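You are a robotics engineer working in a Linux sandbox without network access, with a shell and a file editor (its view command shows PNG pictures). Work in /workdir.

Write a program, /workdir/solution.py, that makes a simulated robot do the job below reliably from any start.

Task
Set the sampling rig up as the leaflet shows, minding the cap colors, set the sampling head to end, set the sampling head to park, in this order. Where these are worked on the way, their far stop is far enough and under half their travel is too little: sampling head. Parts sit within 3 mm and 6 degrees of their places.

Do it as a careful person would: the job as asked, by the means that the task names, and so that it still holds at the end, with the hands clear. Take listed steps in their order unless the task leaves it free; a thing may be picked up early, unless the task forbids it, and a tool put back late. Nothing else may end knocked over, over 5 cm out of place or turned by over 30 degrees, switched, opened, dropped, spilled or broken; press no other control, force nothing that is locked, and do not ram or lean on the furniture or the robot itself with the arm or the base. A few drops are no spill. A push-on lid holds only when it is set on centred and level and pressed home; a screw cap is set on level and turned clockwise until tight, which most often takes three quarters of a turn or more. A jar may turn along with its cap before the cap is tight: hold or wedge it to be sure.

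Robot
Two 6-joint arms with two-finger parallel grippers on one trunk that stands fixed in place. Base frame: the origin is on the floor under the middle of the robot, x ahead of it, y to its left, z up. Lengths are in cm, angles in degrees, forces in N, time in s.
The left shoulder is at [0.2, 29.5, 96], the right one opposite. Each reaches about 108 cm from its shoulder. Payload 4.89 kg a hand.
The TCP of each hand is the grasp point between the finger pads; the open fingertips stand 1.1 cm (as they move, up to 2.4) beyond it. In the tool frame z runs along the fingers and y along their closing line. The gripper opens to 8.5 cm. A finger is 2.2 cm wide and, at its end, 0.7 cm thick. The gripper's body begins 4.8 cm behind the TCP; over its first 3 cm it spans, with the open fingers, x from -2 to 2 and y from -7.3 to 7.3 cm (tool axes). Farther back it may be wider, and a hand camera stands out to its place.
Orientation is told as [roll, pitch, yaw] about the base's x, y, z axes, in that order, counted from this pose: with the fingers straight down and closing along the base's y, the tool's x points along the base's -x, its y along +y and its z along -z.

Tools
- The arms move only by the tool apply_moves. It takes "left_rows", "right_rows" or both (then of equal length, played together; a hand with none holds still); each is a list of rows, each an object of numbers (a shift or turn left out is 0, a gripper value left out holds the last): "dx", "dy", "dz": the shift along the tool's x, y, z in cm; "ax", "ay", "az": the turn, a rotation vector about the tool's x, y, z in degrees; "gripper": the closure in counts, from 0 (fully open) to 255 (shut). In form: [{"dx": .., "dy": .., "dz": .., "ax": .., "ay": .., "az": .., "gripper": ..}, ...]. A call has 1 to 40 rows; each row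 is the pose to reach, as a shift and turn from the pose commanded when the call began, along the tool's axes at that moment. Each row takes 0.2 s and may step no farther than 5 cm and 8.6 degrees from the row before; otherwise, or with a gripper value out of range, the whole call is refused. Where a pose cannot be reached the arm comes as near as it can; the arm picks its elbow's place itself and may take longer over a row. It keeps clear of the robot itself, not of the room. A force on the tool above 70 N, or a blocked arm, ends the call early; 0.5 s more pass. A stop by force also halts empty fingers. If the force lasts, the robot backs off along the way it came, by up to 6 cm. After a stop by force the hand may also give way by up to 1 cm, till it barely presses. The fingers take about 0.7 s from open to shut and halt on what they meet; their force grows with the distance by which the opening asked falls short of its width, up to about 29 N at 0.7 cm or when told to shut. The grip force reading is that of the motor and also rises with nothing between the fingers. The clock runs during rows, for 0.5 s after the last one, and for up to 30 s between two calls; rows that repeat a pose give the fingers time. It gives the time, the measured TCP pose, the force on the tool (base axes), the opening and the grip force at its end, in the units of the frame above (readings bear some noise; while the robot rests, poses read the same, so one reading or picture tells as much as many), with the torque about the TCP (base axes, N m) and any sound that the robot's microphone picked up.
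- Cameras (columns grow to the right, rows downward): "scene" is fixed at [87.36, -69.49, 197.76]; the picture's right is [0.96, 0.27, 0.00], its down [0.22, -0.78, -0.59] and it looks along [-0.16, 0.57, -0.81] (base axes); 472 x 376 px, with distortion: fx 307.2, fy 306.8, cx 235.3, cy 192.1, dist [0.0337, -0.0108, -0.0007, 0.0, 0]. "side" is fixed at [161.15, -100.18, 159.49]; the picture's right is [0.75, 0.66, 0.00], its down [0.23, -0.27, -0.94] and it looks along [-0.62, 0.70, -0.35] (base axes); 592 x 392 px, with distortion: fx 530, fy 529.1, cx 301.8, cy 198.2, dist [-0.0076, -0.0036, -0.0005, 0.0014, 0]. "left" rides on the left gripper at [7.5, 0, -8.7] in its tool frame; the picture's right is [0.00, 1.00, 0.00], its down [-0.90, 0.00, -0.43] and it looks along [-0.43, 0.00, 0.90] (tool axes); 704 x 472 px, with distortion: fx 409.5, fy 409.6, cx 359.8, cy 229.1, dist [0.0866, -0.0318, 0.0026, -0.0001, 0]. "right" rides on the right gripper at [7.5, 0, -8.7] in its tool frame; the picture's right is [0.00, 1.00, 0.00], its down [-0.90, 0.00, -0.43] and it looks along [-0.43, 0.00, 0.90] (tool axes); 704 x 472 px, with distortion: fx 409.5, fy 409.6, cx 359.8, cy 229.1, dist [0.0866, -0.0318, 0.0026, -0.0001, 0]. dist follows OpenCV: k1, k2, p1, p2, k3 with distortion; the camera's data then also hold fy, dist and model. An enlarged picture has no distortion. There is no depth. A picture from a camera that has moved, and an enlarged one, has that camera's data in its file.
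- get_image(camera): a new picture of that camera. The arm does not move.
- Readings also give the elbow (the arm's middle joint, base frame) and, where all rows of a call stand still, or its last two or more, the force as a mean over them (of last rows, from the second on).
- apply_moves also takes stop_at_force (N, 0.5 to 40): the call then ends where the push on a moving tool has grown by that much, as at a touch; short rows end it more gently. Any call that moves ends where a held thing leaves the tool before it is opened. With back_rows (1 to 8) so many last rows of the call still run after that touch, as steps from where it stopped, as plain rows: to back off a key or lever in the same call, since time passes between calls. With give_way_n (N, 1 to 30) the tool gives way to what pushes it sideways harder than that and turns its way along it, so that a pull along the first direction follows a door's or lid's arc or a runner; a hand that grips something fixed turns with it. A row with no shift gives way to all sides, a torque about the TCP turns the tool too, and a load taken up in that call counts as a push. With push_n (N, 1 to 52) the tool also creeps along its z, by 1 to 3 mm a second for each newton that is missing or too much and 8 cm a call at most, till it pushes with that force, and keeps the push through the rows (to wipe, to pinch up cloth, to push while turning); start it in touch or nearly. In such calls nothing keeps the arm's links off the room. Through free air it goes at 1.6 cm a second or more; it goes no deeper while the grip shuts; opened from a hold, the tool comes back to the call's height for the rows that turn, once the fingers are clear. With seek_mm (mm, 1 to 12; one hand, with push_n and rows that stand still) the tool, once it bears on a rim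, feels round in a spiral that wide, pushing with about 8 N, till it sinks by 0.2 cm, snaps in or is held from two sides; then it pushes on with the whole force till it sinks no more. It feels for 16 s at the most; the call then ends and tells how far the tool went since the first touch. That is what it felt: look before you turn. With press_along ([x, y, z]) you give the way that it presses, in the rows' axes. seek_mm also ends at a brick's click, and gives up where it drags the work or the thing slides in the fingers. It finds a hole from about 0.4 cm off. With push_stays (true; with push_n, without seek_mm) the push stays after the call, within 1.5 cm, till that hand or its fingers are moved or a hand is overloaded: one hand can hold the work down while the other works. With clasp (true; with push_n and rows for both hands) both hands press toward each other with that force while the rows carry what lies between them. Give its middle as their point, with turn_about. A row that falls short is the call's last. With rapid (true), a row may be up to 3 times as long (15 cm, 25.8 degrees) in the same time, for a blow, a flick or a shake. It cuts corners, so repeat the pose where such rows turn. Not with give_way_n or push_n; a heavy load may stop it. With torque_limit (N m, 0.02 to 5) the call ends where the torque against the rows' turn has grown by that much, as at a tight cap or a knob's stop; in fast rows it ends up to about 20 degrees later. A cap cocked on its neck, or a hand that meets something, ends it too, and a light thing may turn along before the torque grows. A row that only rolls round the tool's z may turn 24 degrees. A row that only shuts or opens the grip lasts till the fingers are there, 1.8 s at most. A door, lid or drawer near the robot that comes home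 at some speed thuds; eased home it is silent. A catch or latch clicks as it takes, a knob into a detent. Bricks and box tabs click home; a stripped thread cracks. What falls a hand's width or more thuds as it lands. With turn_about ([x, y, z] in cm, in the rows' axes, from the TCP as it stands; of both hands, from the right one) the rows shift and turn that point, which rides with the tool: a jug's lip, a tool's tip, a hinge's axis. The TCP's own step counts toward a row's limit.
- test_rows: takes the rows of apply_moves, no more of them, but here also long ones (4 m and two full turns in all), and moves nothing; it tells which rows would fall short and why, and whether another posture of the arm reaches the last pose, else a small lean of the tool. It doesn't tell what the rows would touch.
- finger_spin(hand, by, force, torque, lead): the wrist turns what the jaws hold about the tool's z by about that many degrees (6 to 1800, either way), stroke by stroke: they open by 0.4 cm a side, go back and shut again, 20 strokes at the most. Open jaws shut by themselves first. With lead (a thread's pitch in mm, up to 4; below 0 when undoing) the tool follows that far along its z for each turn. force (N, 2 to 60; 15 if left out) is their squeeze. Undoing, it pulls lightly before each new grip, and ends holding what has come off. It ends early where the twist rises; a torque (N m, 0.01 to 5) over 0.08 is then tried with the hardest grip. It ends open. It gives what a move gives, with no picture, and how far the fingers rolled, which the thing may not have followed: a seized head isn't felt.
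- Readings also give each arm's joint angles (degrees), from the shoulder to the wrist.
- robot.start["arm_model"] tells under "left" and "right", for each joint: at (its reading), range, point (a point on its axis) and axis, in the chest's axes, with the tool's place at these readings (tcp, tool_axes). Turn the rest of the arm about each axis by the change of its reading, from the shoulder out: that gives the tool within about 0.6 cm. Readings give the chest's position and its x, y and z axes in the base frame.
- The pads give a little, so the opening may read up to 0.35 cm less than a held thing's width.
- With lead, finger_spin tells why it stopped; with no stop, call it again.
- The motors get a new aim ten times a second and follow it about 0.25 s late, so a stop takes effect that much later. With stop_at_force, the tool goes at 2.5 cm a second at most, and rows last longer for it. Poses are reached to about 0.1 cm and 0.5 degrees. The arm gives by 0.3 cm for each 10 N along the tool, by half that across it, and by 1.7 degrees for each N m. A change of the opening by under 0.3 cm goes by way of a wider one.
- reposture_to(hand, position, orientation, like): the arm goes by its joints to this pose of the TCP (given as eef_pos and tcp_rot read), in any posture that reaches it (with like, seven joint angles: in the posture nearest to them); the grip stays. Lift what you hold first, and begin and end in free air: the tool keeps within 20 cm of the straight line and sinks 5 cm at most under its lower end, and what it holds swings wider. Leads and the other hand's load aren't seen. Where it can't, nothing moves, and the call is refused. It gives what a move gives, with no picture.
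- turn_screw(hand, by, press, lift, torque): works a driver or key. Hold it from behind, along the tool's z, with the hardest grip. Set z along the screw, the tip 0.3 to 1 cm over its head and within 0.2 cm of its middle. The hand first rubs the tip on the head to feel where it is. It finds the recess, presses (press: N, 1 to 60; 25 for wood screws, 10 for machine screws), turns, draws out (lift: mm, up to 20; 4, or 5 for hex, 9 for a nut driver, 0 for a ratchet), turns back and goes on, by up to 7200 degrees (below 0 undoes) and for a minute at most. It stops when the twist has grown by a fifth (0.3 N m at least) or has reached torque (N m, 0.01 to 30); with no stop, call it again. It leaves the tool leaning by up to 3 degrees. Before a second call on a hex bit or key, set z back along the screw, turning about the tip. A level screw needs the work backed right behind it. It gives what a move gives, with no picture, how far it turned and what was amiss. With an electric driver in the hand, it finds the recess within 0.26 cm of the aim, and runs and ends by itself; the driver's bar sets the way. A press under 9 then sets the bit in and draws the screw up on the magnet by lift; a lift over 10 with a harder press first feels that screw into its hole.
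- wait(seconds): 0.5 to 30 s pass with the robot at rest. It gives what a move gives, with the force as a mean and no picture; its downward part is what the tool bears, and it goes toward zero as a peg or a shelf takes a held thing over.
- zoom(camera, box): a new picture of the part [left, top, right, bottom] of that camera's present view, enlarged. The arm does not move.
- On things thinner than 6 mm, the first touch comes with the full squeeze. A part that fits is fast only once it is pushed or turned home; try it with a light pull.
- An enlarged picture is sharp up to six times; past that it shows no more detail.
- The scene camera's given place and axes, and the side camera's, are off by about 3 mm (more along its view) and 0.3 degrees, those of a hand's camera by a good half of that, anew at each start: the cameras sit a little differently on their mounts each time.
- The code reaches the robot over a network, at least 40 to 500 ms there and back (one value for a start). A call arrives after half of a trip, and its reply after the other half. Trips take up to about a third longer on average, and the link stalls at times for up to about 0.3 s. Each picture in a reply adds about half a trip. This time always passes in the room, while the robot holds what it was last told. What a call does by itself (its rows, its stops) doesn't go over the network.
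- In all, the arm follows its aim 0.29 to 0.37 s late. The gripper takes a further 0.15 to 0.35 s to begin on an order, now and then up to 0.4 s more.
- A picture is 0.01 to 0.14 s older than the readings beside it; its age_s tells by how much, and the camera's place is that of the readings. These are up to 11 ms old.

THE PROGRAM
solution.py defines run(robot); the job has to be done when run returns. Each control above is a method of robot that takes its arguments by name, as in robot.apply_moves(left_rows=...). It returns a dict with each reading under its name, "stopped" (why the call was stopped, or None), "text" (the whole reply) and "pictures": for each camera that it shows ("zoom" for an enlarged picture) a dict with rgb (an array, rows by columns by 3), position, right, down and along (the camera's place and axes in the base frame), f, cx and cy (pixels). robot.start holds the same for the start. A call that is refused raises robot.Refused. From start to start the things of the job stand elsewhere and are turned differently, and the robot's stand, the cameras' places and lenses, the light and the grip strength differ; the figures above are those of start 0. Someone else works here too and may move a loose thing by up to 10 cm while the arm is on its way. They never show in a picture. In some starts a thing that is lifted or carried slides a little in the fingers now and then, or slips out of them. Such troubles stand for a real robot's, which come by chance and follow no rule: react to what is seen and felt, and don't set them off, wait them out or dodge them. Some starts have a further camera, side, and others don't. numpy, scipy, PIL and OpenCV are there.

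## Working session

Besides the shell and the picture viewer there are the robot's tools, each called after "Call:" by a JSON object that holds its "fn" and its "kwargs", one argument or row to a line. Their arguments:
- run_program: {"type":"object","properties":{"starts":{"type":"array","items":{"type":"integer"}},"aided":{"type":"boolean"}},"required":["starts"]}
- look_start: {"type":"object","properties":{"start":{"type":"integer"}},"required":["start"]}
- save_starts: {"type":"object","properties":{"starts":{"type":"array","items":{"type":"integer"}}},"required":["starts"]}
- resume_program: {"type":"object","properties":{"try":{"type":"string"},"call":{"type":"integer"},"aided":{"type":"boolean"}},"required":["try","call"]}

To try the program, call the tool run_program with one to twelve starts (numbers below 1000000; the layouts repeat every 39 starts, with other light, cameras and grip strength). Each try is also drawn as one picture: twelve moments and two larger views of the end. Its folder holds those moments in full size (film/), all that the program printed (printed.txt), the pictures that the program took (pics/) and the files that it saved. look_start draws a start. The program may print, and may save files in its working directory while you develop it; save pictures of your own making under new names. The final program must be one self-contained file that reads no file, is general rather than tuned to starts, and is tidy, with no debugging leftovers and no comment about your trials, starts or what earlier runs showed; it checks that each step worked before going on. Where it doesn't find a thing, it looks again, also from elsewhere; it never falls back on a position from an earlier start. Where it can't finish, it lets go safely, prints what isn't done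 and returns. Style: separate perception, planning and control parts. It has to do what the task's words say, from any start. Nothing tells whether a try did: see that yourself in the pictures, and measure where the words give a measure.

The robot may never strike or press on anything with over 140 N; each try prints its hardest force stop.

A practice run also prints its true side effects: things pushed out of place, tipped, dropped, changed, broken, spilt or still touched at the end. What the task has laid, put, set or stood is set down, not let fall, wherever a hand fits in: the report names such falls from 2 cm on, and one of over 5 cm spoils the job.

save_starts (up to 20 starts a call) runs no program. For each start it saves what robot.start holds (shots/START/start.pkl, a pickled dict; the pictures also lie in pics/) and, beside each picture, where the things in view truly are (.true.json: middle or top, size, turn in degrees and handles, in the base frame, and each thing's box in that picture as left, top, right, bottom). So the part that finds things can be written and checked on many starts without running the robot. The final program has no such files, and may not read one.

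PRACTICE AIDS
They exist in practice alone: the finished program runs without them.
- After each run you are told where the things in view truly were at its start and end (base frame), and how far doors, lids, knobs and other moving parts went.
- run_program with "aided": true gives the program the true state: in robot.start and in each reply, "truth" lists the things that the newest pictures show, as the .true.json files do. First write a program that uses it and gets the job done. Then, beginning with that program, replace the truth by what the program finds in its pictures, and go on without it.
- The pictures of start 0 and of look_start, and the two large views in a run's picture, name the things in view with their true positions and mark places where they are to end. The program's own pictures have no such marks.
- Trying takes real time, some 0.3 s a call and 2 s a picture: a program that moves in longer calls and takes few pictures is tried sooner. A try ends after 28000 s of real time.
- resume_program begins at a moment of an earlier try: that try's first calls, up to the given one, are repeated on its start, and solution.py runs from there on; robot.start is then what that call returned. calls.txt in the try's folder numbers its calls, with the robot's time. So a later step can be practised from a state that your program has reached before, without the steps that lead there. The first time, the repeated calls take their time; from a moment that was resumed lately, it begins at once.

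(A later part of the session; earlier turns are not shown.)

```bash
cd /workdir; cat src/g_moves.py | cut -c1-220
```

```text
from e_parts import *  # build: drop
from f_routes import *  # build: drop

# =====================================================================================
# Planning: what is where, and how to move a part
# =====================================================================================

OVER_RIM = 1.2
PLAY = 0.7
CLEAR, BRUSHING = 0.1, -0.08  # the least room for the hand at a part: as a rule, and where there is no other way
RELAY_COST = 7.0
HEAD_ASIDE = (8.0, 13.5)  # travels that take the head out of the way, well short of half its rail
CHANCE = np.random.default_rng(0)  # varies viewpoints and passing places, so that a second attempt is not like the first


@dataclass
class Seat:
    """The pose in which a part is to be left, and how deep it sits there. A passing place has no name."""
    T: np.ndarray
    depth: float = 0.0
    name: str = None


@dataclass
class World:
    """What is known of the bench. misses: tool poses at which something went wrong."""
    stage: np.ndarray
    board: np.ndarray
    travel: float = 0.0
    parts: list = field(default_factory=list)
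    misses: list = field(default_factory=list)

    @property
    def head(self):
        return self.stage @ pose([0, HEAD_PARK - self.travel, HEAD_HEIGHT])

    @property
    def leaflet(self):
        return self.board @ LEAFLET_BY_BOARD

    def supports(self):
        return [BENCH.carried(self.board), BOARD.carried(self.board), PLATE.carried(self.stage)]

    def fixtures(self):
        return ([solid.carried(self.stage) for solid in GANTRY + RINGS + STOPS]
                + [solid.carried(self.head) for solid in HEAD_SOLIDS]
                + [solid.carried(self.board) for solid in [SLEEVE, *BOARD_RACKS]]
                + [solid.carried(self.leaflet) for solid in LEAFLET_SOLIDS])

    def surroundings(self):
        return ROBOT_SOLIDS + [solid.carried(self.board) for solid in APPARATUS]

    def loose(self, *without):
        return [solid for part in self.parts if part not in without for solid in part.solids()]

    def occluders(self, *without):
        return self.supports()[1:] + self.fixtures() + self.loose(*without)

    def solids(self, *without):
        return self.supports() + self.fixtures() + self.surroundings() + self.loose(*without)

    def seated(self, name):
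        return next((part for part in self.parts if part.seat == name), None)

    def riders(self):
        """The parts that sit in the head."""
        body = HEAD_BODY.carried(self.head)
        return [part for part in self.parts if any(body.distance(solid.T[:3, 3]) < 1.5 for solid in part.solids())]

    def slid(self, travel):
        """This world with the head, and all that it carries, at another place on its rail."""
        shift, riders = (self.travel - travel) * self.stage[:3, 1], self.riders()
        parts = [Part(part.kind, shifted(part.T, shift), part.seat) if part in riders else part for part in self.parts]
        return World(self.stage, self.board, travel, parts, self.misses)

    def seat(self, name):
        """A seat by its name: "block", "well 1" to "well 5" from the PARK side, a ring's, "pocket 1" or 2, "hole"."""
        word, _, number = name.partition(" ")
        if word == "well":
            foot = [*np.add(BLOCK_SEAT, WELLS[int(number) - 1]), KINDS["block"].height - WELL_DEPTH]
            return Seat(self.stage @ pose(foot), WELL_DEPTH, name)
        if word == "pocket":
            return Seat(self.head @ pose([*POCKETS[int(number) - 1], -POCKET_DEPTH]), POCKET_DEPTH, name)
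        if word == "hole":
            return Seat(self.head @ pose([*SYRINGE_HOLE, -HUB_HEIGHT]), HUB_HEIGHT, name)
        if word == "block":
            return Seat(self.stage @ pose([*BLOCK_SEAT, 0]), STOP_HEIGHT, name)
        return Seat(self.stage @ pose([*CUP_SEATS[word], 0]), RING_HEIGHT, name)

    def sleeve(self):
        return Seat(self.board @ pose([*SLEEVE.T[:2, 3], SLEEVE.T[2, 3] + SLEEVE.half[2] - HUB_HEIGHT]), HUB_HEIGHT)

    def in_the_way(self, part, seat):
        """The other parts that stand in this one, or where it has to come down to its seat."""
        way = Body(load_balls(part.kind)), line(seat.T, shifted(seat.T, (seat.depth + OVER_RIM) * UP))
        return [other for other in self.parts if other is not part and other.kind.name != "block"
                and (way[0].clearance(way[1], other.solids(), 1.0).min() < -0.1 and not other.seat
                     or part.kind.name == "block" and part.solids()[0].distance(other.T[:3, 3]) < -0.3)]

    def level_under(self, points):
        """The height of the bench, board or plate at each place."""
        level = np.full(points.shape[:-1], self.board[2, 3])
        for solid in self.supports()[1:]:
            top = solid.T[2, 3] + solid.half[2]
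            level = np.where(solid.distance(points * [1, 1, 0] + top * UP) < 0.01, top, level)
        return level

    def seat_under(self, part):
        """Where a part comes to rest on the bench, board or plate if it is lowered straight down."""
        corners = np.vstack([solid.corners() for solid in part.solids()])
        return Seat(shifted(part.T, (self.level_under(corners) - corners[:, 2]).max() * UP))

    def free_places(self, part, attitude):
        """The poses in which a part turned like this can rest on a level place, and how much room it has in each."""
        balls = carry_balls(pose(R=attitude), load_balls(part.kind))
        corners = np.vstack([section.corners() for section in part.kind.sections]) @ attitude.T
        foot = np.append((attitude @ part.kind.middle)[:2], corners[:, 2].min())
        x, y = CHANCE.uniform(0, 1.5, 2)
        grid = apply(self.board, lattice(np.arange(x - 11.5, 16, 1.5), np.arange(y - 19, 56, 1.5), [0])[:, :3])
        grid[:, 2] = self.level_under(grid)
        rims = grid[:, None] + ((corners[::3] - foot)[:, None] + circle(0.8, 0, count=4)).reshape(-1, 3)
        grid = grid[(np.ptp(self.level_under(rims), axis=1) == 0) & (WORK_TOP.carried(self.board).distance(rims).max(axis=1) < 0)]
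        reserved = box("block seat", (-2, 2), (-7.5, 7.5), (0, 3)).carried(self.seat("block").T)
        solids = self.fixtures() + self.surroundings() + self.loose(part) + [reserved, PLUG.carried(self.board)]
        room = Body(balls).clearance(pose((grid - foot)[:, None] + np.outer([0, 6], UP)), solids, 5.0).min(axis=1)
        for step in self.supports()[1:]:
            beside = grid[:, 2] < step.T[2, 3]
            room[beside] = np.minimum(room[beside], Body(balls).clearance(pose(grid[beside] - foot), [step], 5.0) + 1.0)
        overhead = np.min([solid.distance(grid + 15 * UP) for solid in solids], axis=0)
        return pose(grid - foot, attitude)[room > 1.2], np.minimum(room, overhead - 5)[room > 1.2]


def sits_in(part, seat):
    """Whether a part is at a seat, to well within what the task allows."""
    return np.linalg.norm(part.middle - apply(seat.T, part.kind.middle)) < 0.27 and angle_between(part.T[:3, 2], UP) < 6


def can_roll(part):
    return part.kind.name not in ("block", "syringe") and abs(part.T[2, 2]) < 0.5


def held_by_ends(held):
    """Whether a part with this pose in tool axes has its two ends toward the pads."""
    return abs(held[1, 2]) > 0.7


def held_width(kind, held):
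    return kind.height if held_by_ends(held) else kind.width


def centred(kind, held):
    """A part's pose in tool axes once the pads have squared it up between them."""
    line_of_pads = np.array([0.0, 1.0, 0.0])
    z = unit(held[:3, 2] * (line_of_pads if held_by_ends(held) else 1 - line_of_pads))
    x = line_of_pads * np.sign(held[1, 0]) if kind.name == "block" else held[:3, 0]
    centre = apply(held, kind.middle) * [1, 0, 1]
    return frame_along(centre - kind.height / 2 * z, z, x)


def seating(seat, near, held, kind):
    """The tool pose next to a given one that puts a part held like this at the seat's pose."""
    now = near @ held
    x = seat[:3, 0] * np.sign(dot(seat[:3, 0], now[:3, 0])) if kind.name == "block" else now[:3, 0]
    return frame_along(seat[:3, 3], seat[:3, 2], x) @ inverse(held)


def load_balls(kind):
    """Balls that cover a part, in its own axes."""
    if kind.name == "block":
        return np.vstack([lattice([-0.8, 0.8], np.linspace(-6.3, 6.3, 9), [1.3], 1.3), lattice([-2, 2], [-7.5, 7.5], [0, 2.6])])
    return np.vstack([beads(s.T[:3, 3] - (s.half[2] - 0.5 * s.half[0]) * UP, s.T[:3, 3] + (s.half[2] - 0.5 * s.half[0]) * UP,
                            s.half[0], 0.8) for s in kind.sections if s.name not in OPENINGS])


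def grasp_pose(kind, tilt, low, reach):
    """The tool's pose in the part's axes, leaning by tilt about its closing line.

    The pads' corners come down to the height low, and at most as far as reach beyond the part's axis.
    """
    sine, cosine = abs(np.sin(np.radians(tilt))), abs(np.cos(np.radians(tilt)))
    across, height = min(1.2 * sine, reach - PAD_HALF * cosine), low + PAD_HALF * sine
    R = turn([0, tilt, 0]) @ TOOL_DOWN
    pad_end = np.array([-np.sign(tilt) * across, 0, height if abs(tilt) <= 90 else kind.height - height])
    return pose(pad_end - fingertip(kind.width) * R[:, 2], R)


def pad_cover(kind, grasp):
    """How far inside the pads' edges the part's axis comes in a grasp."""
    x, _, z = apply(inverse(grasp), np.outer(np.linspace(0.15, kind.height - 0.15, 40), UP)).T
    return np.minimum(PAD_HALF - np.abs(x), fingertip(kind.width) - z).max()


@cache
def grasps_of(name):
    """The grasps of a kind of part (or of the knob), and how much each is to be avoided."""
    kind, options = {**KINDS, "knob": KNOB_KIND}[name], []
    tilts = [0] + [sign * tilt for tilt in (15, 30, 45, 60, 75, 89, 91, 105, 120, 135) for sign in (1, -1)]
    reaches = sorted({3.0, kind.width / 2 - 0.25, 0.5}, reverse=True) if name != "syringe" else [3.0, 1.2]
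    for tilt, (rank, low), reach in itertools.product(tilts, enumerate(kind.grip_heights), reaches):
        T, cost = grasp_pose(kind, tilt, low, reach), 0.5 * rank + 0.5 * reaches.index(reach) + 0.3 * (tilt < 0)
        if reach < 3 and (abs(tilt) < 40 or name in ("block", "knob") or np.allclose(T, options[-1][0])) or pad_cover(kind, T) < 0.25:
            continue
        if name != "block":
            options.append((T, cost))
        elif abs(tilt) < 50:
            options += [(pose([0, along, 0], turn([0, 0, 90])) @ T, cost + abs(along)) for along in (0, -1.5, 1.5, -3, 3)]
    return np.array([T for T, _ in options]), np.array([cost for _, cost in options])


@cache
def end_grasps_of(name):
    """The grasps of a lying part with the pads on its two ends, and how much each is to be avoided."""
    kind = KINDS[name]
    choices = list(itertools.product((90, -90), (0, 0.4, -0.4, 0.7, -0.7), (kind.width / 2 - 0.2, 0.4)))
    return (np.array([pose(kind.middle, turn([roll, 0, 0])) @ pose([aside, 0, depth - fingertip(kind.height)])
                      for roll, aside, depth in choices]),
            np.array([abs(aside) + (depth < 0.5) for _, aside, depth in choices]))


def lift_for(part):
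    """How far a part has to rise to be free of any holder."""
    return HUB_HEIGHT + 1.8 if part.kind.name == "syringe" and part.T[2, 2] > 0.8 else 4.0


@cache
def gripping_hand(width, play):
    """The hand as it comes to a part of this width, with the pads where they will be once shut on it."""
    balls = np.vstack([finger_balls(width + play), pad_balls(width - 0.1), HAND_BODY])
    balls[balls[:, 3] > 0, 3] += 0.4
    return Body(balls)


class Dock:
    """The ways in which one hand can hold a part at one place: a cost for each grasp and spin about the part's axis."""

    def __init__(self, kinematics, world, kind, T, lift, grasps, without=(), least_room=CLEAR):
        self.width, self.lift, self.least_room = held_width(kind, inverse(grasps[0])), lift, least_room
        self.space = Space(kinematics, world.solids(*without))
        self.groups = [[s] for s in world.supports()] + [
            [s for s in world.fixtures() + world.surroundings() if s.name != kind.name], world.loose(*without)]
        if kind.name != "block":
            T = frame_along(T[:3, 3], T[:3, 2], -UP if abs(T[2, 2]) < 0.99 else world.stage[:3, 0])
        spins = np.arange(0, 360, 180.0 if kind.name == "block" else 10.0)
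        self.tools = T @ pose(R=turn(spins[:, None] * UP)) @ grasps[:, None]
        self.cost = np.full(self.tools.shape[:2], np.inf)
        self.checked = np.zeros(self.cost.shape, bool)
        ends = np.stack([self.tools, backed_off(self.tools), shifted(self.tools, lift * UP)])
        reach = kinematics.solve(ends)[2].min(axis=0)
        ok = (reach > 0) & (self.tools[..., 2, 2] < 0.05)
        lean = angle_between(self.tools[..., :3, 2], -UP) / 45
        stretch = np.maximum(4 - reach, 0) if kind.name == "syringe" else 0.3 * np.maximum(3 - reach, 0)
        self.extra = stretch + 0.6 * lean**2 + 0.25 * lean**4
        for miss in world.misses:
            alike = np.linalg.norm(self.tools[..., :3, 3] - miss[:3, 3], axis=-1) < 1.0
            self.extra += 3.0 * alike * (np.abs(dot(self.tools[..., :3, 1], miss[:3, 1])) > 0.93)
        plug = PLUG.carried(world.board)
        self.extra += 1.0 * (plug.distance(self.tools[..., :3, 3] + 2.4 * self.tools[..., :3, 2]) < 0.5 * kind.width + 0.8)
        self.cost[ok] = self.extra[ok] + self.crowding(self.tools[ok][:, None])

    def crowding(self, paths, play=PLAY):
        """The cost of how near the hand comes to things along each path."""
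        total = np.zeros(len(paths))
        for group in self.groups:
            ok = np.isfinite(total)
            room = gripping_hand(self.width, play).clearance(paths[ok], group, 0.7).min(axis=-1)
            total[ok] += np.where(room < self.least_room, np.inf, 3 * ((0.7 - room) / 0.6) ** 2)
        return total

    def best(self, grasp):
        """The best spin for this grasp, checked along the hand's way in and out."""
        while True:
            at = grasp, np.argmin(self.cost[grasp])
            if self.checked[at] or np.isinf(self.cost[at]):
                return at
            T = self.tools[at]
            path = np.concatenate([line(backed_off(T), T, 0.8), line(T, shifted(T, self.lift * UP), 0.8)])
            jump = np.abs(np.diff(self.space.kinematics.solve(path)[0], axis=0)).max()
            free = jump < 30 and self.space.arm_room(path[::2]).min() > 0
            self.cost[at] = self.extra[at] + self.crowding(path[None])[0] if free else np.inf
            self.checked[at] = True

    def is_open(self):
        """Whether any of the grasps can be made."""
        while np.isfinite(self.cost).any():
            if np.isfinite(self.cost[self.best(np.argmin(self.cost.min(axis=1)))]):
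                return True
        return False

    def opening(self, T):
        """The widest useful opening with which to come to a tool pose."""
        path = line(backed_off(T), T, 0.8)[None]
        least = self.crowding(path)[0]
        return self.width + next(play for play in (2.0, 1.5, 1.1, PLAY) if self.crowding(path, play)[0] <= least + 0.4)


@dataclass
class Move:
    """One hand takes a part at the tool pose pick, coming with this opening, and leaves it at a seat."""
    side: str
    part: Part
    seat: Seat
    pick: np.ndarray
    place: np.ndarray
    opening: float
    cost: float


class Planner:
    """Chooses hands and grasps, and passing places where a part cannot go straight to its seat."""

    def __init__(self, kinematics, world):
        self.kinematics, self.world = kinematics, world

    def docks(self, kind, T, lift, without, grasps=grasps_of, least_room=CLEAR):
        return {side: Dock(kinematics, self.world, kind, T, lift, grasps(kind.name)[0], without, least_room)
                for side, kinematics in self.kinematics.items()}

    def picks(self, part, without, grasps=grasps_of, least_room=CLEAR):
        """The docks at a part as it is; None if neither hand can take it."""
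        docks = self.docks(part.kind, part.T, lift_for(part), without, grasps, least_room)
        return docks if any(dock.is_open() for dock in docks.values()) else None

    def join(self, part, seat, picks, places, grasps=grasps_of):
        """The cheapest move between two sets of docks; None if no grasp suits both."""
        moves, dislike = [], grasps(part.kind.name)[1]
        for side in self.kinematics:
            pick, place = picks[side], places[side]
            while True:
                total = dislike + pick.cost.min(axis=1) + place.cost.min(axis=1)
                grasp = np.argmin(total)
                if np.isinf(total[grasp]):
                    break
                a, b = pick.best(grasp), place.best(grasp)
                if dislike[grasp] + pick.cost[a] + place.cost[b] <= total[grasp]:
                    moves.append(Move(side, part, seat, pick.tools[a], place.tools[b], pick.opening(pick.tools[a]), total[grasp]))
                    break
        return min(moves, key=lambda move: move.cost, default=None)

    def resting_places(self, part, attitude, toward, count):
        """Places at which to leave a part turned like this, well apart and best first."""
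        poses, room = self.world.free_places(part, attitude)
        spots = apply(poses, part.kind.middle)
        spans = [np.linalg.norm(spots - kinematics.base, axis=1) for kinematics in self.kinematics.values()]
        near_edge = np.maximum(-7 - apply(inverse(self.world.board), spots)[:, 0], 0)
        badness = (2 * np.maximum(4.5 - room, 0) + 0.3 * np.maximum(np.max(spans, axis=0) - 78, 0) + 0.3 * near_edge
                   + 0.05 * (np.linalg.norm(spots - part.middle, axis=1) + np.linalg.norm(spots - toward, axis=1))
                   + CHANCE.uniform(0, 1, len(spots)))
        chosen = []
        for k in np.argsort(badness):
            if len(chosen) < count and all(np.linalg.norm(spots[k] - other) > 7 for other in [*spots[chosen], part.middle]):
                chosen.append(k)
        return [Seat(T) for T in poses[chosen]]

    def passing_places(self, part, toward):
        """Places at which to leave a part for a while, best first. One that does not stand may be laid on its side."""
        name, stands = part.kind.name, part.T[2, 2] > 0.7
        if name == "block":
            yaws = azimuth_of(part.T[:3, 0]), azimuth_of(self.world.stage[:3, 0])
            return [seat for yaw in yaws for seat in self.resting_places(part, turn(yaw * UP), toward, 4)]
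        upright = [] if name == "syringe" else self.resting_places(part, np.eye(3), toward, 8)
        if stands and upright:
            return upright
        lying = [self.resting_places(part, frame_along(0 * UP, axis)[:3, :3], toward, 3)
                 for axis in heading(azimuth_of(part.middle) + CHANCE.normal([145, 215, 180, 105, 255], 10))]
        lying = [seat for rank in itertools.zip_longest(*lying) for seat in rank if seat]
        return [self.world.sleeve()] * (name == "syringe") + lying[:5] + upright[:3] + lying[5:] + upright[3:]

    def first_move(self, part, seat, ignored=()):
        """The first move that brings a part toward its seat, with the cost of all of them; None if there is none."""
        kind, without = part.kind, (part, *ignored)
        picks = self.picks(part, without)
        if picks is None:
            return None
        places = self.docks(kind, seat.T, seat.depth + OVER_RIM, without)
        best = self.join(part, seat, picks, places)
        if best and best.cost < RELAY_COST + 2 or kind.name == "syringe" and part.T[2, 2] > 0.9:
            return best
        for tried, stop in enumerate(self.passing_places(part, seat.T[:3, 3])):
            if best and best.cost < RELAY_COST + 2 + tried:
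                break
            between = self.docks(kind, stop.T, stop.depth + 4.0, without)
            first = self.join(part, stop, picks, between)
            second = first and self.join(part, seat, between, places)
            if second or first and part.T[2, 2] < 0.7:
                first.cost += RELAY_COST + (second.cost if second else 20)
                best = min(first, best or first, key=lambda move: move.cost)
        return best

    def move_aside(self, part, away_from, ignored=(), least_room=CLEAR):
        """A move that takes a part, by its ends if need be, to a passing place well away from a point; None if there is none."""
        without = (part, *ignored)
        for grasps in (grasps_of, end_grasps_of) if can_roll(part) else (grasps_of,):
            picks = self.picks(part, without, grasps, least_room)
            for stop in self.passing_places(part, part.middle) if picks else ():
                if np.linalg.norm(stop.T[:3, 3] - away_from) > 10:
                    move = self.join(part, stop, picks, self.docks(part.kind, stop.T, stop.depth + 4.0, without, grasps), grasps)
                    if move and (grasps is grasps_of or self.picks(Part(part.kind, stop.T), without)):
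                        return move
        return None

    def clearing_move(self, part, seat):
        """A move that takes away a neighbour which hinders the hand; None if none would help."""
        neighbours = [other for other in self.world.parts
                      if other is not part and not other.seat and other.kind.name not in ("block", "syringe")
                      and min(solid.distance(other.middle) for solid in part.solids()) < 9]
        options = []
        for ignored in [[other] for other in neighbours] + [neighbours] * (len(neighbours) > 1):
            then = (len(ignored) == 1 or not options) and self.first_move(part, seat, ignored)
            ignored = sorted(ignored, key=lambda other: np.linalg.norm(other.middle - part.middle))
            move = then and next(filter(None, (self.move_aside(other, part.middle) for other in ignored)), None)
            if move:
                move.cost += RELAY_COST * len(ignored) + then.cost
                options.append(move)
        return min(options, key=lambda move: move.cost, default=None)

    def next_move(self, part, seat):
        """The move to make next so that a part gets to its seat; None if there is none."""
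        for other in self.world.in_the_way(part, seat):
            return self.move_aside(other, seat.T[:3, 3])
        move = self.first_move(part, seat)
        if move and move.cost < 18:
            return move
        return min(filter(None, (move, self.clearing_move(part, seat))), key=lambda m: m.cost, default=None)

    def way_to_free(self, part):
        """The head's travel at which a hemmed-in part can be taken out, and the parts that must go first; None if it cannot."""
        riders = self.world.riders()
        neighbours = sorted((other for other in self.world.parts
                             if other is not part and other not in riders and other.kind.name not in ("block", "syringe")
                             and np.linalg.norm(other.middle - part.middle) < 13),
                            key=lambda other: -np.linalg.norm(other.middle - part.middle))
        travels = (self.world.travel,) + HEAD_ASIDE * (part not in riders)
        for room, hindering, travel in itertools.product((CLEAR, BRUSHING), ([], neighbours), travels):
            planner = Planner(self.kinematics, self.world if part in riders else self.world.slid(travel))
            if planner.move_aside(part, part.middle, hindering, room):
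                for other in list(hindering):
                    fewer = [each for each in hindering if each is not other]
                    hindering = fewer if planner.move_aside(part, part.middle, fewer, room) else hindering
                return travel, hindering
        return None

    def placing(self, side, part, held, seat, near):
        """The tool pose that seats a part held like this (its pose in tool axes), near a given one; None if there is none."""
        dock = Dock(self.kinematics[side], self.world, part.kind, seat.T, seat.depth + OVER_RIM, inverse(held)[None], [part], BRUSHING)
        dock.extra += np.linalg.norm(turn_of(near[:3, :3].T @ dock.tools[0, :, :3, :3]), axis=-1) / 60
        dock.cost += dock.extra
        at = dock.best(0)
        return dock.tools[at] if np.isfinite(dock.cost[at]) else None

    def slide(self, goal):
        """The hand, the grip on the knob and the opening that take the head farthest toward a travel, and how far."""
        grasps, dislike = grasps_of("knob")
        count = int(abs(goal - self.world.travel) / 4) + 2
        options = []
        for side, kinematics in self.kinematics.items():
            worst = None
            for reached, travel in enumerate(np.linspace(self.world.travel, goal, count)):
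                world = self.world.slid(travel)
                dock = Dock(kinematics, world, KNOB_KIND, world.head @ KNOB_FOOT, 0.0, grasps)
                first = dock if worst is None else first
                worst = dock.cost if worst is None else np.maximum(worst, dock.cost)
                cost = worst + dislike[:, None] + 2 * np.abs(dot(dock.tools[..., :3, 1], world.stage[:3, 0]))
                for at in zip(*np.unravel_index(np.argsort(cost, axis=None)[:20], cost.shape)):
                    a, b = first.tools[at], dock.tools[at]
                    path = np.concatenate([line(backed_off(a), a), line(a, b), line(b, backed_off(b))])
                    smooth = np.abs(np.diff(kinematics.solve(path)[0], axis=0)).max() < 30
                    if reached and np.isfinite(cost[at]) and smooth and dock.space.arm_room(path).min() > 0:
                        options.append((cost[at] - 10 * reached, side, a, first, travel))
                        break
        if not options:
            return None
        _, side, grip, dock, travel = min(options, key=lambda option: option[0])
        return side, grip, dock.opening(grip), travel
```

```bash
cd /workdir; cat src/i_scout.py | cut -c1-220
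```

```text
from h_arm import *  # build: drop

# =====================================================================================
# Control: taking the pictures that keep the world up to date
# =====================================================================================

SEARCH_ORDER = ["block", "syringe", "rinse vial", "rinse vial", "orange cup", "cream cup"] + [f"{c} vial" for c in CAP_COLOURS]
SEARCH_AREA = box("area", (-15, 24), (-24, 60), (0, 14))
SURVEYS = ([(1, -13, 36, 5), (1, -13, 36, 32), (1, 2, 36, 28), (1, 2, 36, 5), (-7, 24, 36, 5), (-7, 24, 36, 30)],
           [(x, y, 27, tilt) for x, y in ((-6, -15), (8, -15), (8, 4), (-6, 4), (-6, 22), (-6, 40)) for tilt in (12, 38)],
           [(x, y, 32, tilt) for x, y in ((4, 50), (4, 34), (4, 18), (16, 4), (16, -14), (0, -6)) for tilt in (20, 45)])


class Scout:
    """Finds the rig and the parts, and looks again wherever something has changed."""

    def __init__(self, cell):
        self.cell = cell
        self.lost_at, self.likely = [], []

    @property
    def world(self):
        return self.cell.world

    def face(self, points, distance, tilt, earlier=(), sides=None, without=(), axis=UP):
        """Brings a hand's camera to face the points. Tells whether that could be done."""
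        cell, occluders, options = self.cell, self.world.occluders(*without), []
        for side in sides or cell.usable:
            arm = cell.arms[side]
            found = viewpoints(cell.space(arm), arm.aim, points, occluders, distance, tilt, axis, earlier)
            options += [(cost + 1.5 * (arm is not cell.arm), side, T) for cost, T in found]
        return cell.go_to_any(option[1:] for option in sorted(options, key=lambda option: option[0]))

    def find_rig(self):
        """Finds the stage and the board from above, from further places if need be."""
        views = []
        for looks in ({"left": (5, 45), "right": (5, -30)}, {"right": (-12, 20, -50), "left": (-15, 25, 60)}):
            for side, azimuths in looks.items():
                eye = np.array([38.0 + len(views) // 4 * 6, 18.0 if side == "left" else -22.0, 142.0])
                for azimuth in azimuths:
                    target = 72 * heading(azimuth) + BENCH_HEIGHT * UP
                    sight = target - eye
                    T = tool_poses_facing(target, [np.linalg.norm(sight)], [angle_between(sight, -UP)], [azimuth_of(sight)])[0]
                    if self.cell.go_to_any([(side, T)]):
                        views.append(self.cell.arm.picture())
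            stage = find_stage(views)
            board = None if stage is None else find_board(views, stage)
            if board is not None:
                self.cell.world = World(stage, board)
                return views
        raise Trouble("the stage and the parts board were not found")

    def calibrate(self, overview):
        """Fits the stage and the mounts of both hand cameras to close views of the stage."""
        cell, world, views = self.cell, self.world, []
        world.parts = [Part(UNSURVEYED, world.board)]
        for side in sorted(cell.arms, key=lambda side: cell.arms[side] is not cell.arm):
            own = []
            for y, distance, tilt in ((-6, 38, 10), (-8, 25, 8), (-3, 27, 45), (-9, 27, 45), (2, 24, 25)):
                if self.face(apply(world.stage, lattice([-6, 2], [y - 6, y + 6], [0.5])[:, :3]), distance, tilt, own, [side], world.parts):
                    own.append(cell.arm.picture())
            views += own
            if len(own) < 3:
                cell.usable.remove(side)
        fit = fit_stage(views + overview, world.stage, (0.6, 0.3, 0.15, 0.1), {side: np.zeros(6) for side in cell.arms})
        if fit.features < 15 or not cell.usable:
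            raise Trouble("the stage could not be made out closely")
        for side, error in fit.mounts.items():
            cell.arms[side].mount_error = error
        world.stage = fit.T
        world.board = fit_board(views + overview, shifted(world.board, (fit.T[2, 3] - PLATE_HEIGHT - world.board[2, 3]) * UP), (0.4, 0.2))

    def read_leaflet(self, panel):
        """The colours in a panel of the leaflet, from the PARK side on."""
        cell, leaflet = self.cell, self.world.leaflet
        target, options = apply(leaflet, panel.middle), []
        tools = tool_poses_facing(target, [30, 36, 44, 52], [60, 50, 40], azimuth_of(leaflet[:3, 0]) + np.arange(-45, 46, 15))
        for side in cell.usable:
            space = cell.space(cell.arms[side])
            for T in tools[(space.arm_room(tools) > 0.5) & (space.hand_room(tools, 4.0) > 3)]:
                sight = (T @ CAMERA_MOUNT)[:3, 3] - target
                options.append((np.linalg.norm(sight) + 0.5 * angle_between(sight, leaflet[:3, 2]), side, T))
        failures = Counter()
        for _ in range(8):
            options.sort(key=lambda option: option[0] + 8 * failures[option[1]])
            best, options = options[:6], options[6:]
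            if cell.go_to_any(option[1:] for option in best):
                colours = read_panel(cell.arm.picture(target, 22), leaflet, panel)
                if colours:
                    return colours
                failures[cell.arm.side] += 1
        raise Trouble("the leaflet could not be read")

    def find_head(self):
        """Measures where the head is on its rail."""
        world, views = self.world, []
        for distance, tilt in ((24, 15), (24, 40), (40, 10), (40, 35), (50, 20)):
            if self.face(apply(world.head, KNOB.corners()[40::8] + 0.1 * UP), distance, tilt, views):
                views.append(self.cell.arm.picture())
            travel = fit_head(views, world.stage) if len(views) > 1 else None
            if travel is not None:
                self.note_travel(0.0 if travel < 0.08 else min(travel, HEAD_TRAVEL))
                return
        raise Trouble("the head's knob was not found")

    def note_travel(self, travel):
        shift = (self.world.travel - travel) * self.world.stage[:3, 1]
        for part in self.world.riders() if travel != self.world.travel else ():
            part.T, part.views = shifted(part.T, shift), []
        self.world.travel = travel

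    def picture(self, focus):
        """A labelled picture from where the working hand is. Parts that it shows to be gone are given up as lost."""
        view, carried = label(self.cell.arm.picture(), focus), self.cell.carried()
        for part in list(self.world.parts):
            if part.kind is UNSURVEYED or part is carried:
                continue
            match, area, share = compare(part.kind, part.T, view, self.world.occluders(part))
            if area < 0.7 * part.kind.width**2 or view.scale_at(part.middle) < 9:
                continue
            if match > 0.4:
                part.views = sorted([view, *part.views], key=lambda v: -v.scale_at(part.middle))[:5]
            elif match < 0.1 and share > 0.8 and shows_well(view, part.middle) and not part.faint:
                self.lose(part)
        return view

    def lose(self, part):
        if part in self.world.parts:
            self.world.parts.remove(part)
            self.lost_at.append(part.middle)
            self.likely.append(part)

    def missing(self):
        names = list(SEARCH_ORDER)
        for part in self.world.parts:
            if part.kind is not UNSURVEYED:
                names.remove(part.kind.name)
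        return names

    def search(self, views, region):
        """Looks through some views for the missing parts."""
        world = self.world
        ballot, before = Ballot(views, region, world.surroundings()), len(world.parts)
        for name in self.missing():
            known = [part for part in world.parts if part.kind is not UNSURVEYED]
            likely = [part.T for part in self.likely if part.kind.name == name][-2:]
            likely += [world.sleeve().T, world.seat("hole").T] * (name == "syringe")
            occluders = world.occluders(*set(world.parts) - set(known))
            part = find_part(KINDS[name], ballot, occluders, world.board[2, 3], known, likely)
            if part:
                world.parts.append(part)
        found, world.parts = world.parts[before:], [part for part in world.parts if part.kind is not UNSURVEYED]
        for part in found:
            self.refit(part, part.views)
            part.faint = any(lost.kind is part.kind and np.linalg.norm(lost.middle - part.middle) < 0.5 for lost in self.likely)

    def search_around(self, place):
        views, bench = [], self.world.board[2, 3]
        for tilt in (5, 32, 32):
            if self.face(place + circle(4, 0.5, count=6), 32, tilt, views):
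                views.append(self.picture(place))
        self.search(views, box("area", (-20, 20), (-20, 20), (0, max(place[2] + 8 - bench, 14))).carried(pose([*place[:2], bench])))

    def survey(self, looks, earlier):
        """Takes pictures of places on the bench, never twice quite alike, and searches them."""
        world, views = self.world, []
        for x, y, distance, tilt in looks + CHANCE.uniform(-1, 1, np.shape(looks)) * [1.5, 1.5, 1, 4]:
            place = apply(world.board, [x, y, 2.0])
            unseen = [part for part in world.parts if part.kind is UNSURVEYED]
            if self.face(place + circle(7, 0, count=8), distance, tilt, (earlier + views)[-6:], without=unseen):
                views.append(self.picture(place))
        self.search(views, SEARCH_AREA.carried(world.board))
        return views

    def find_missing(self):
        """Looks where parts were lost, and then all over the bench, till it has every part."""
        for _ in range(len(SEARCH_ORDER)):
            if self.lost_at and self.missing():
                self.search_around(self.lost_at.pop())
        views = []
        for looks in SURVEYS:
            if self.missing():
                views = self.survey(looks, views)
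        self.lost_at = []

    def refit(self, part, views, level=None):
        """Fits a part to views anew, level if it seems to stand or lie on what is under it. Returns its worst match."""
        kind, occluders = part.kind, self.world.occluders(part)
        if level is None:
            level = self.world.sleeve().T[2, 3] if kind.name == "syringe" else self.world.level_under(part.middle)
        part.T = fit_anew(kind, part.T, views, occluders, level)
        return min(agreement(kind, part.T, [view], occluders)[0] or 1.0 for view in views)

    def look_into(self, cup):
        """Pictures of both ends of a cup that lies on its side."""
        views = []
        for T in (cup.T, end_for_end(cup.kind, cup.T)):
            if self.face(apply(T, circle(0.75, cup.kind.height, count=4)), 22, 35, without=[cup], axis=T[:3, 2]):
                views.append(self.picture(cup.middle))
        return views

    def study(self, part):
        """Measures a part and its neighbours from close by, from further sides if need be. Tells whether it was there."""
        kind, before, views = part.kind, part.T, []
        body = kind.sections[0].carried(before)
        points = np.vstack([body.corners()[::4 if body.round else 1], [part.middle] * 4])
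        for tilts in ((12, 42), (26,), (8,)):
            part.T = before
            for tilt in tilts:
                if self.face(points, 26 if kind.name == "block" else 21, tilt, views, without=[part]):
                    views.append(self.picture(part.middle))
                if part not in self.world.parts:
                    return False
            for other in self.world.parts:
                if other is not part and not other.seat and other.views and np.linalg.norm(other.middle - part.middle) < 12:
                    self.refit(other, other.views)
            if len(views) > 1:
                part.views = sorted(views, key=lambda view: -compare(kind, before, view, self.world.occluders(part))[0])[:2]
            if part.views and self.refit(part, part.views) > 0.55:
                if kind.is_cup and abs(part.T[2, 2]) < 0.7:
                    ends = self.look_into(part)
                    part.T = right_way_round(kind, part.T, part.T, ends + views, self.world.occluders(part))
                return part in self.world.parts
        self.lose(part)
        return False

    def confirm(self, part):
        """One more look from where the hand is. Tells whether all is still as it was measured."""
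        before, count = part.T, len(self.world.parts)
        view = self.picture(part.middle)
        if len(self.world.parts) < count:
            return False
        if self.refit(part, [view] + [v for v in part.views if v is not view][:2]) < 0.55:
            self.lose(part)
            return False
        shift, twist = part.middle - apply(before, part.kind.middle), turn_of(part.T[:3, :3] @ before[:3, :3].T)
        return np.linalg.norm(shift) < 0.3 and np.linalg.norm(twist) < 9

    def look_in_hand(self):
        """Measures how the part in hand is held, unless it is only being carried aside by its ends."""
        (part, held), tool = self.cell.load, self.cell.arm.T
        if held_by_ends(held):
            return
        expected = tool @ held
        view = self.picture(apply(expected, part.kind.middle))
        self.cell.load = part, inverse(tool) @ fit_held(part.kind, expected, tool, view)

    def inspect(self, parts):
        """Looks at seated parts from two sides or more; any that does not sit properly counts as loose again."""
        views, unclear = [], parts

        def clear_views(part):
            looks = ((view, *compare(part.kind, part.T, view, self.world.occluders(part))) for view in views)
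            return [view for view, match, area, _ in looks if match > 0.5 and area > 0.4 * part.kind.width**2]

        for tilt in (15, 42, 30, 50):
            points = np.array([apply(part.T, share * part.kind.height * UP) for part in unclear for share in (0.8, 1)])
            if self.face(points, 22 + 0.5 * np.ptp(points, axis=0).max(), tilt, views, without=parts):
                views.append(self.picture(points.mean(axis=0)))
            unclear = [part for part in parts if part in self.world.parts and len(clear_views(part)) < 2]
            if not unclear:
                break
        if len(views) < 2 and unclear:
            raise Trouble("the seated parts could not be looked over")
        for part in parts:
            if part in self.world.parts:
                name, part.seat, part.views = part.seat, None, views if part in unclear else clear_views(part)
                if not self.count_in(part, self.world.seat(name)) and self.refit(part, views) < 0.45:
                    self.lose(part)

    def count_in(self, part, seat):
        """Gives a part a seat if it is measured there, or if its views match it there about as well as anywhere."""
        if np.linalg.norm(part.middle - apply(seat.T, part.kind.middle)) > 2.5:
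            return False
        occluders = self.world.occluders(part)
        self.refit(part, part.views, seat.T[2, 3])
        at_seat, as_fitted = (agreement(part.kind, T, part.views, occluders)[0] for T in (seat.T, part.T))
        if at_seat > 0.5 and (sits_in(part, seat) or at_seat > as_fitted - 0.07):
            part.seat, part.T = seat.name, seat.T
        return part.seat is not None
```

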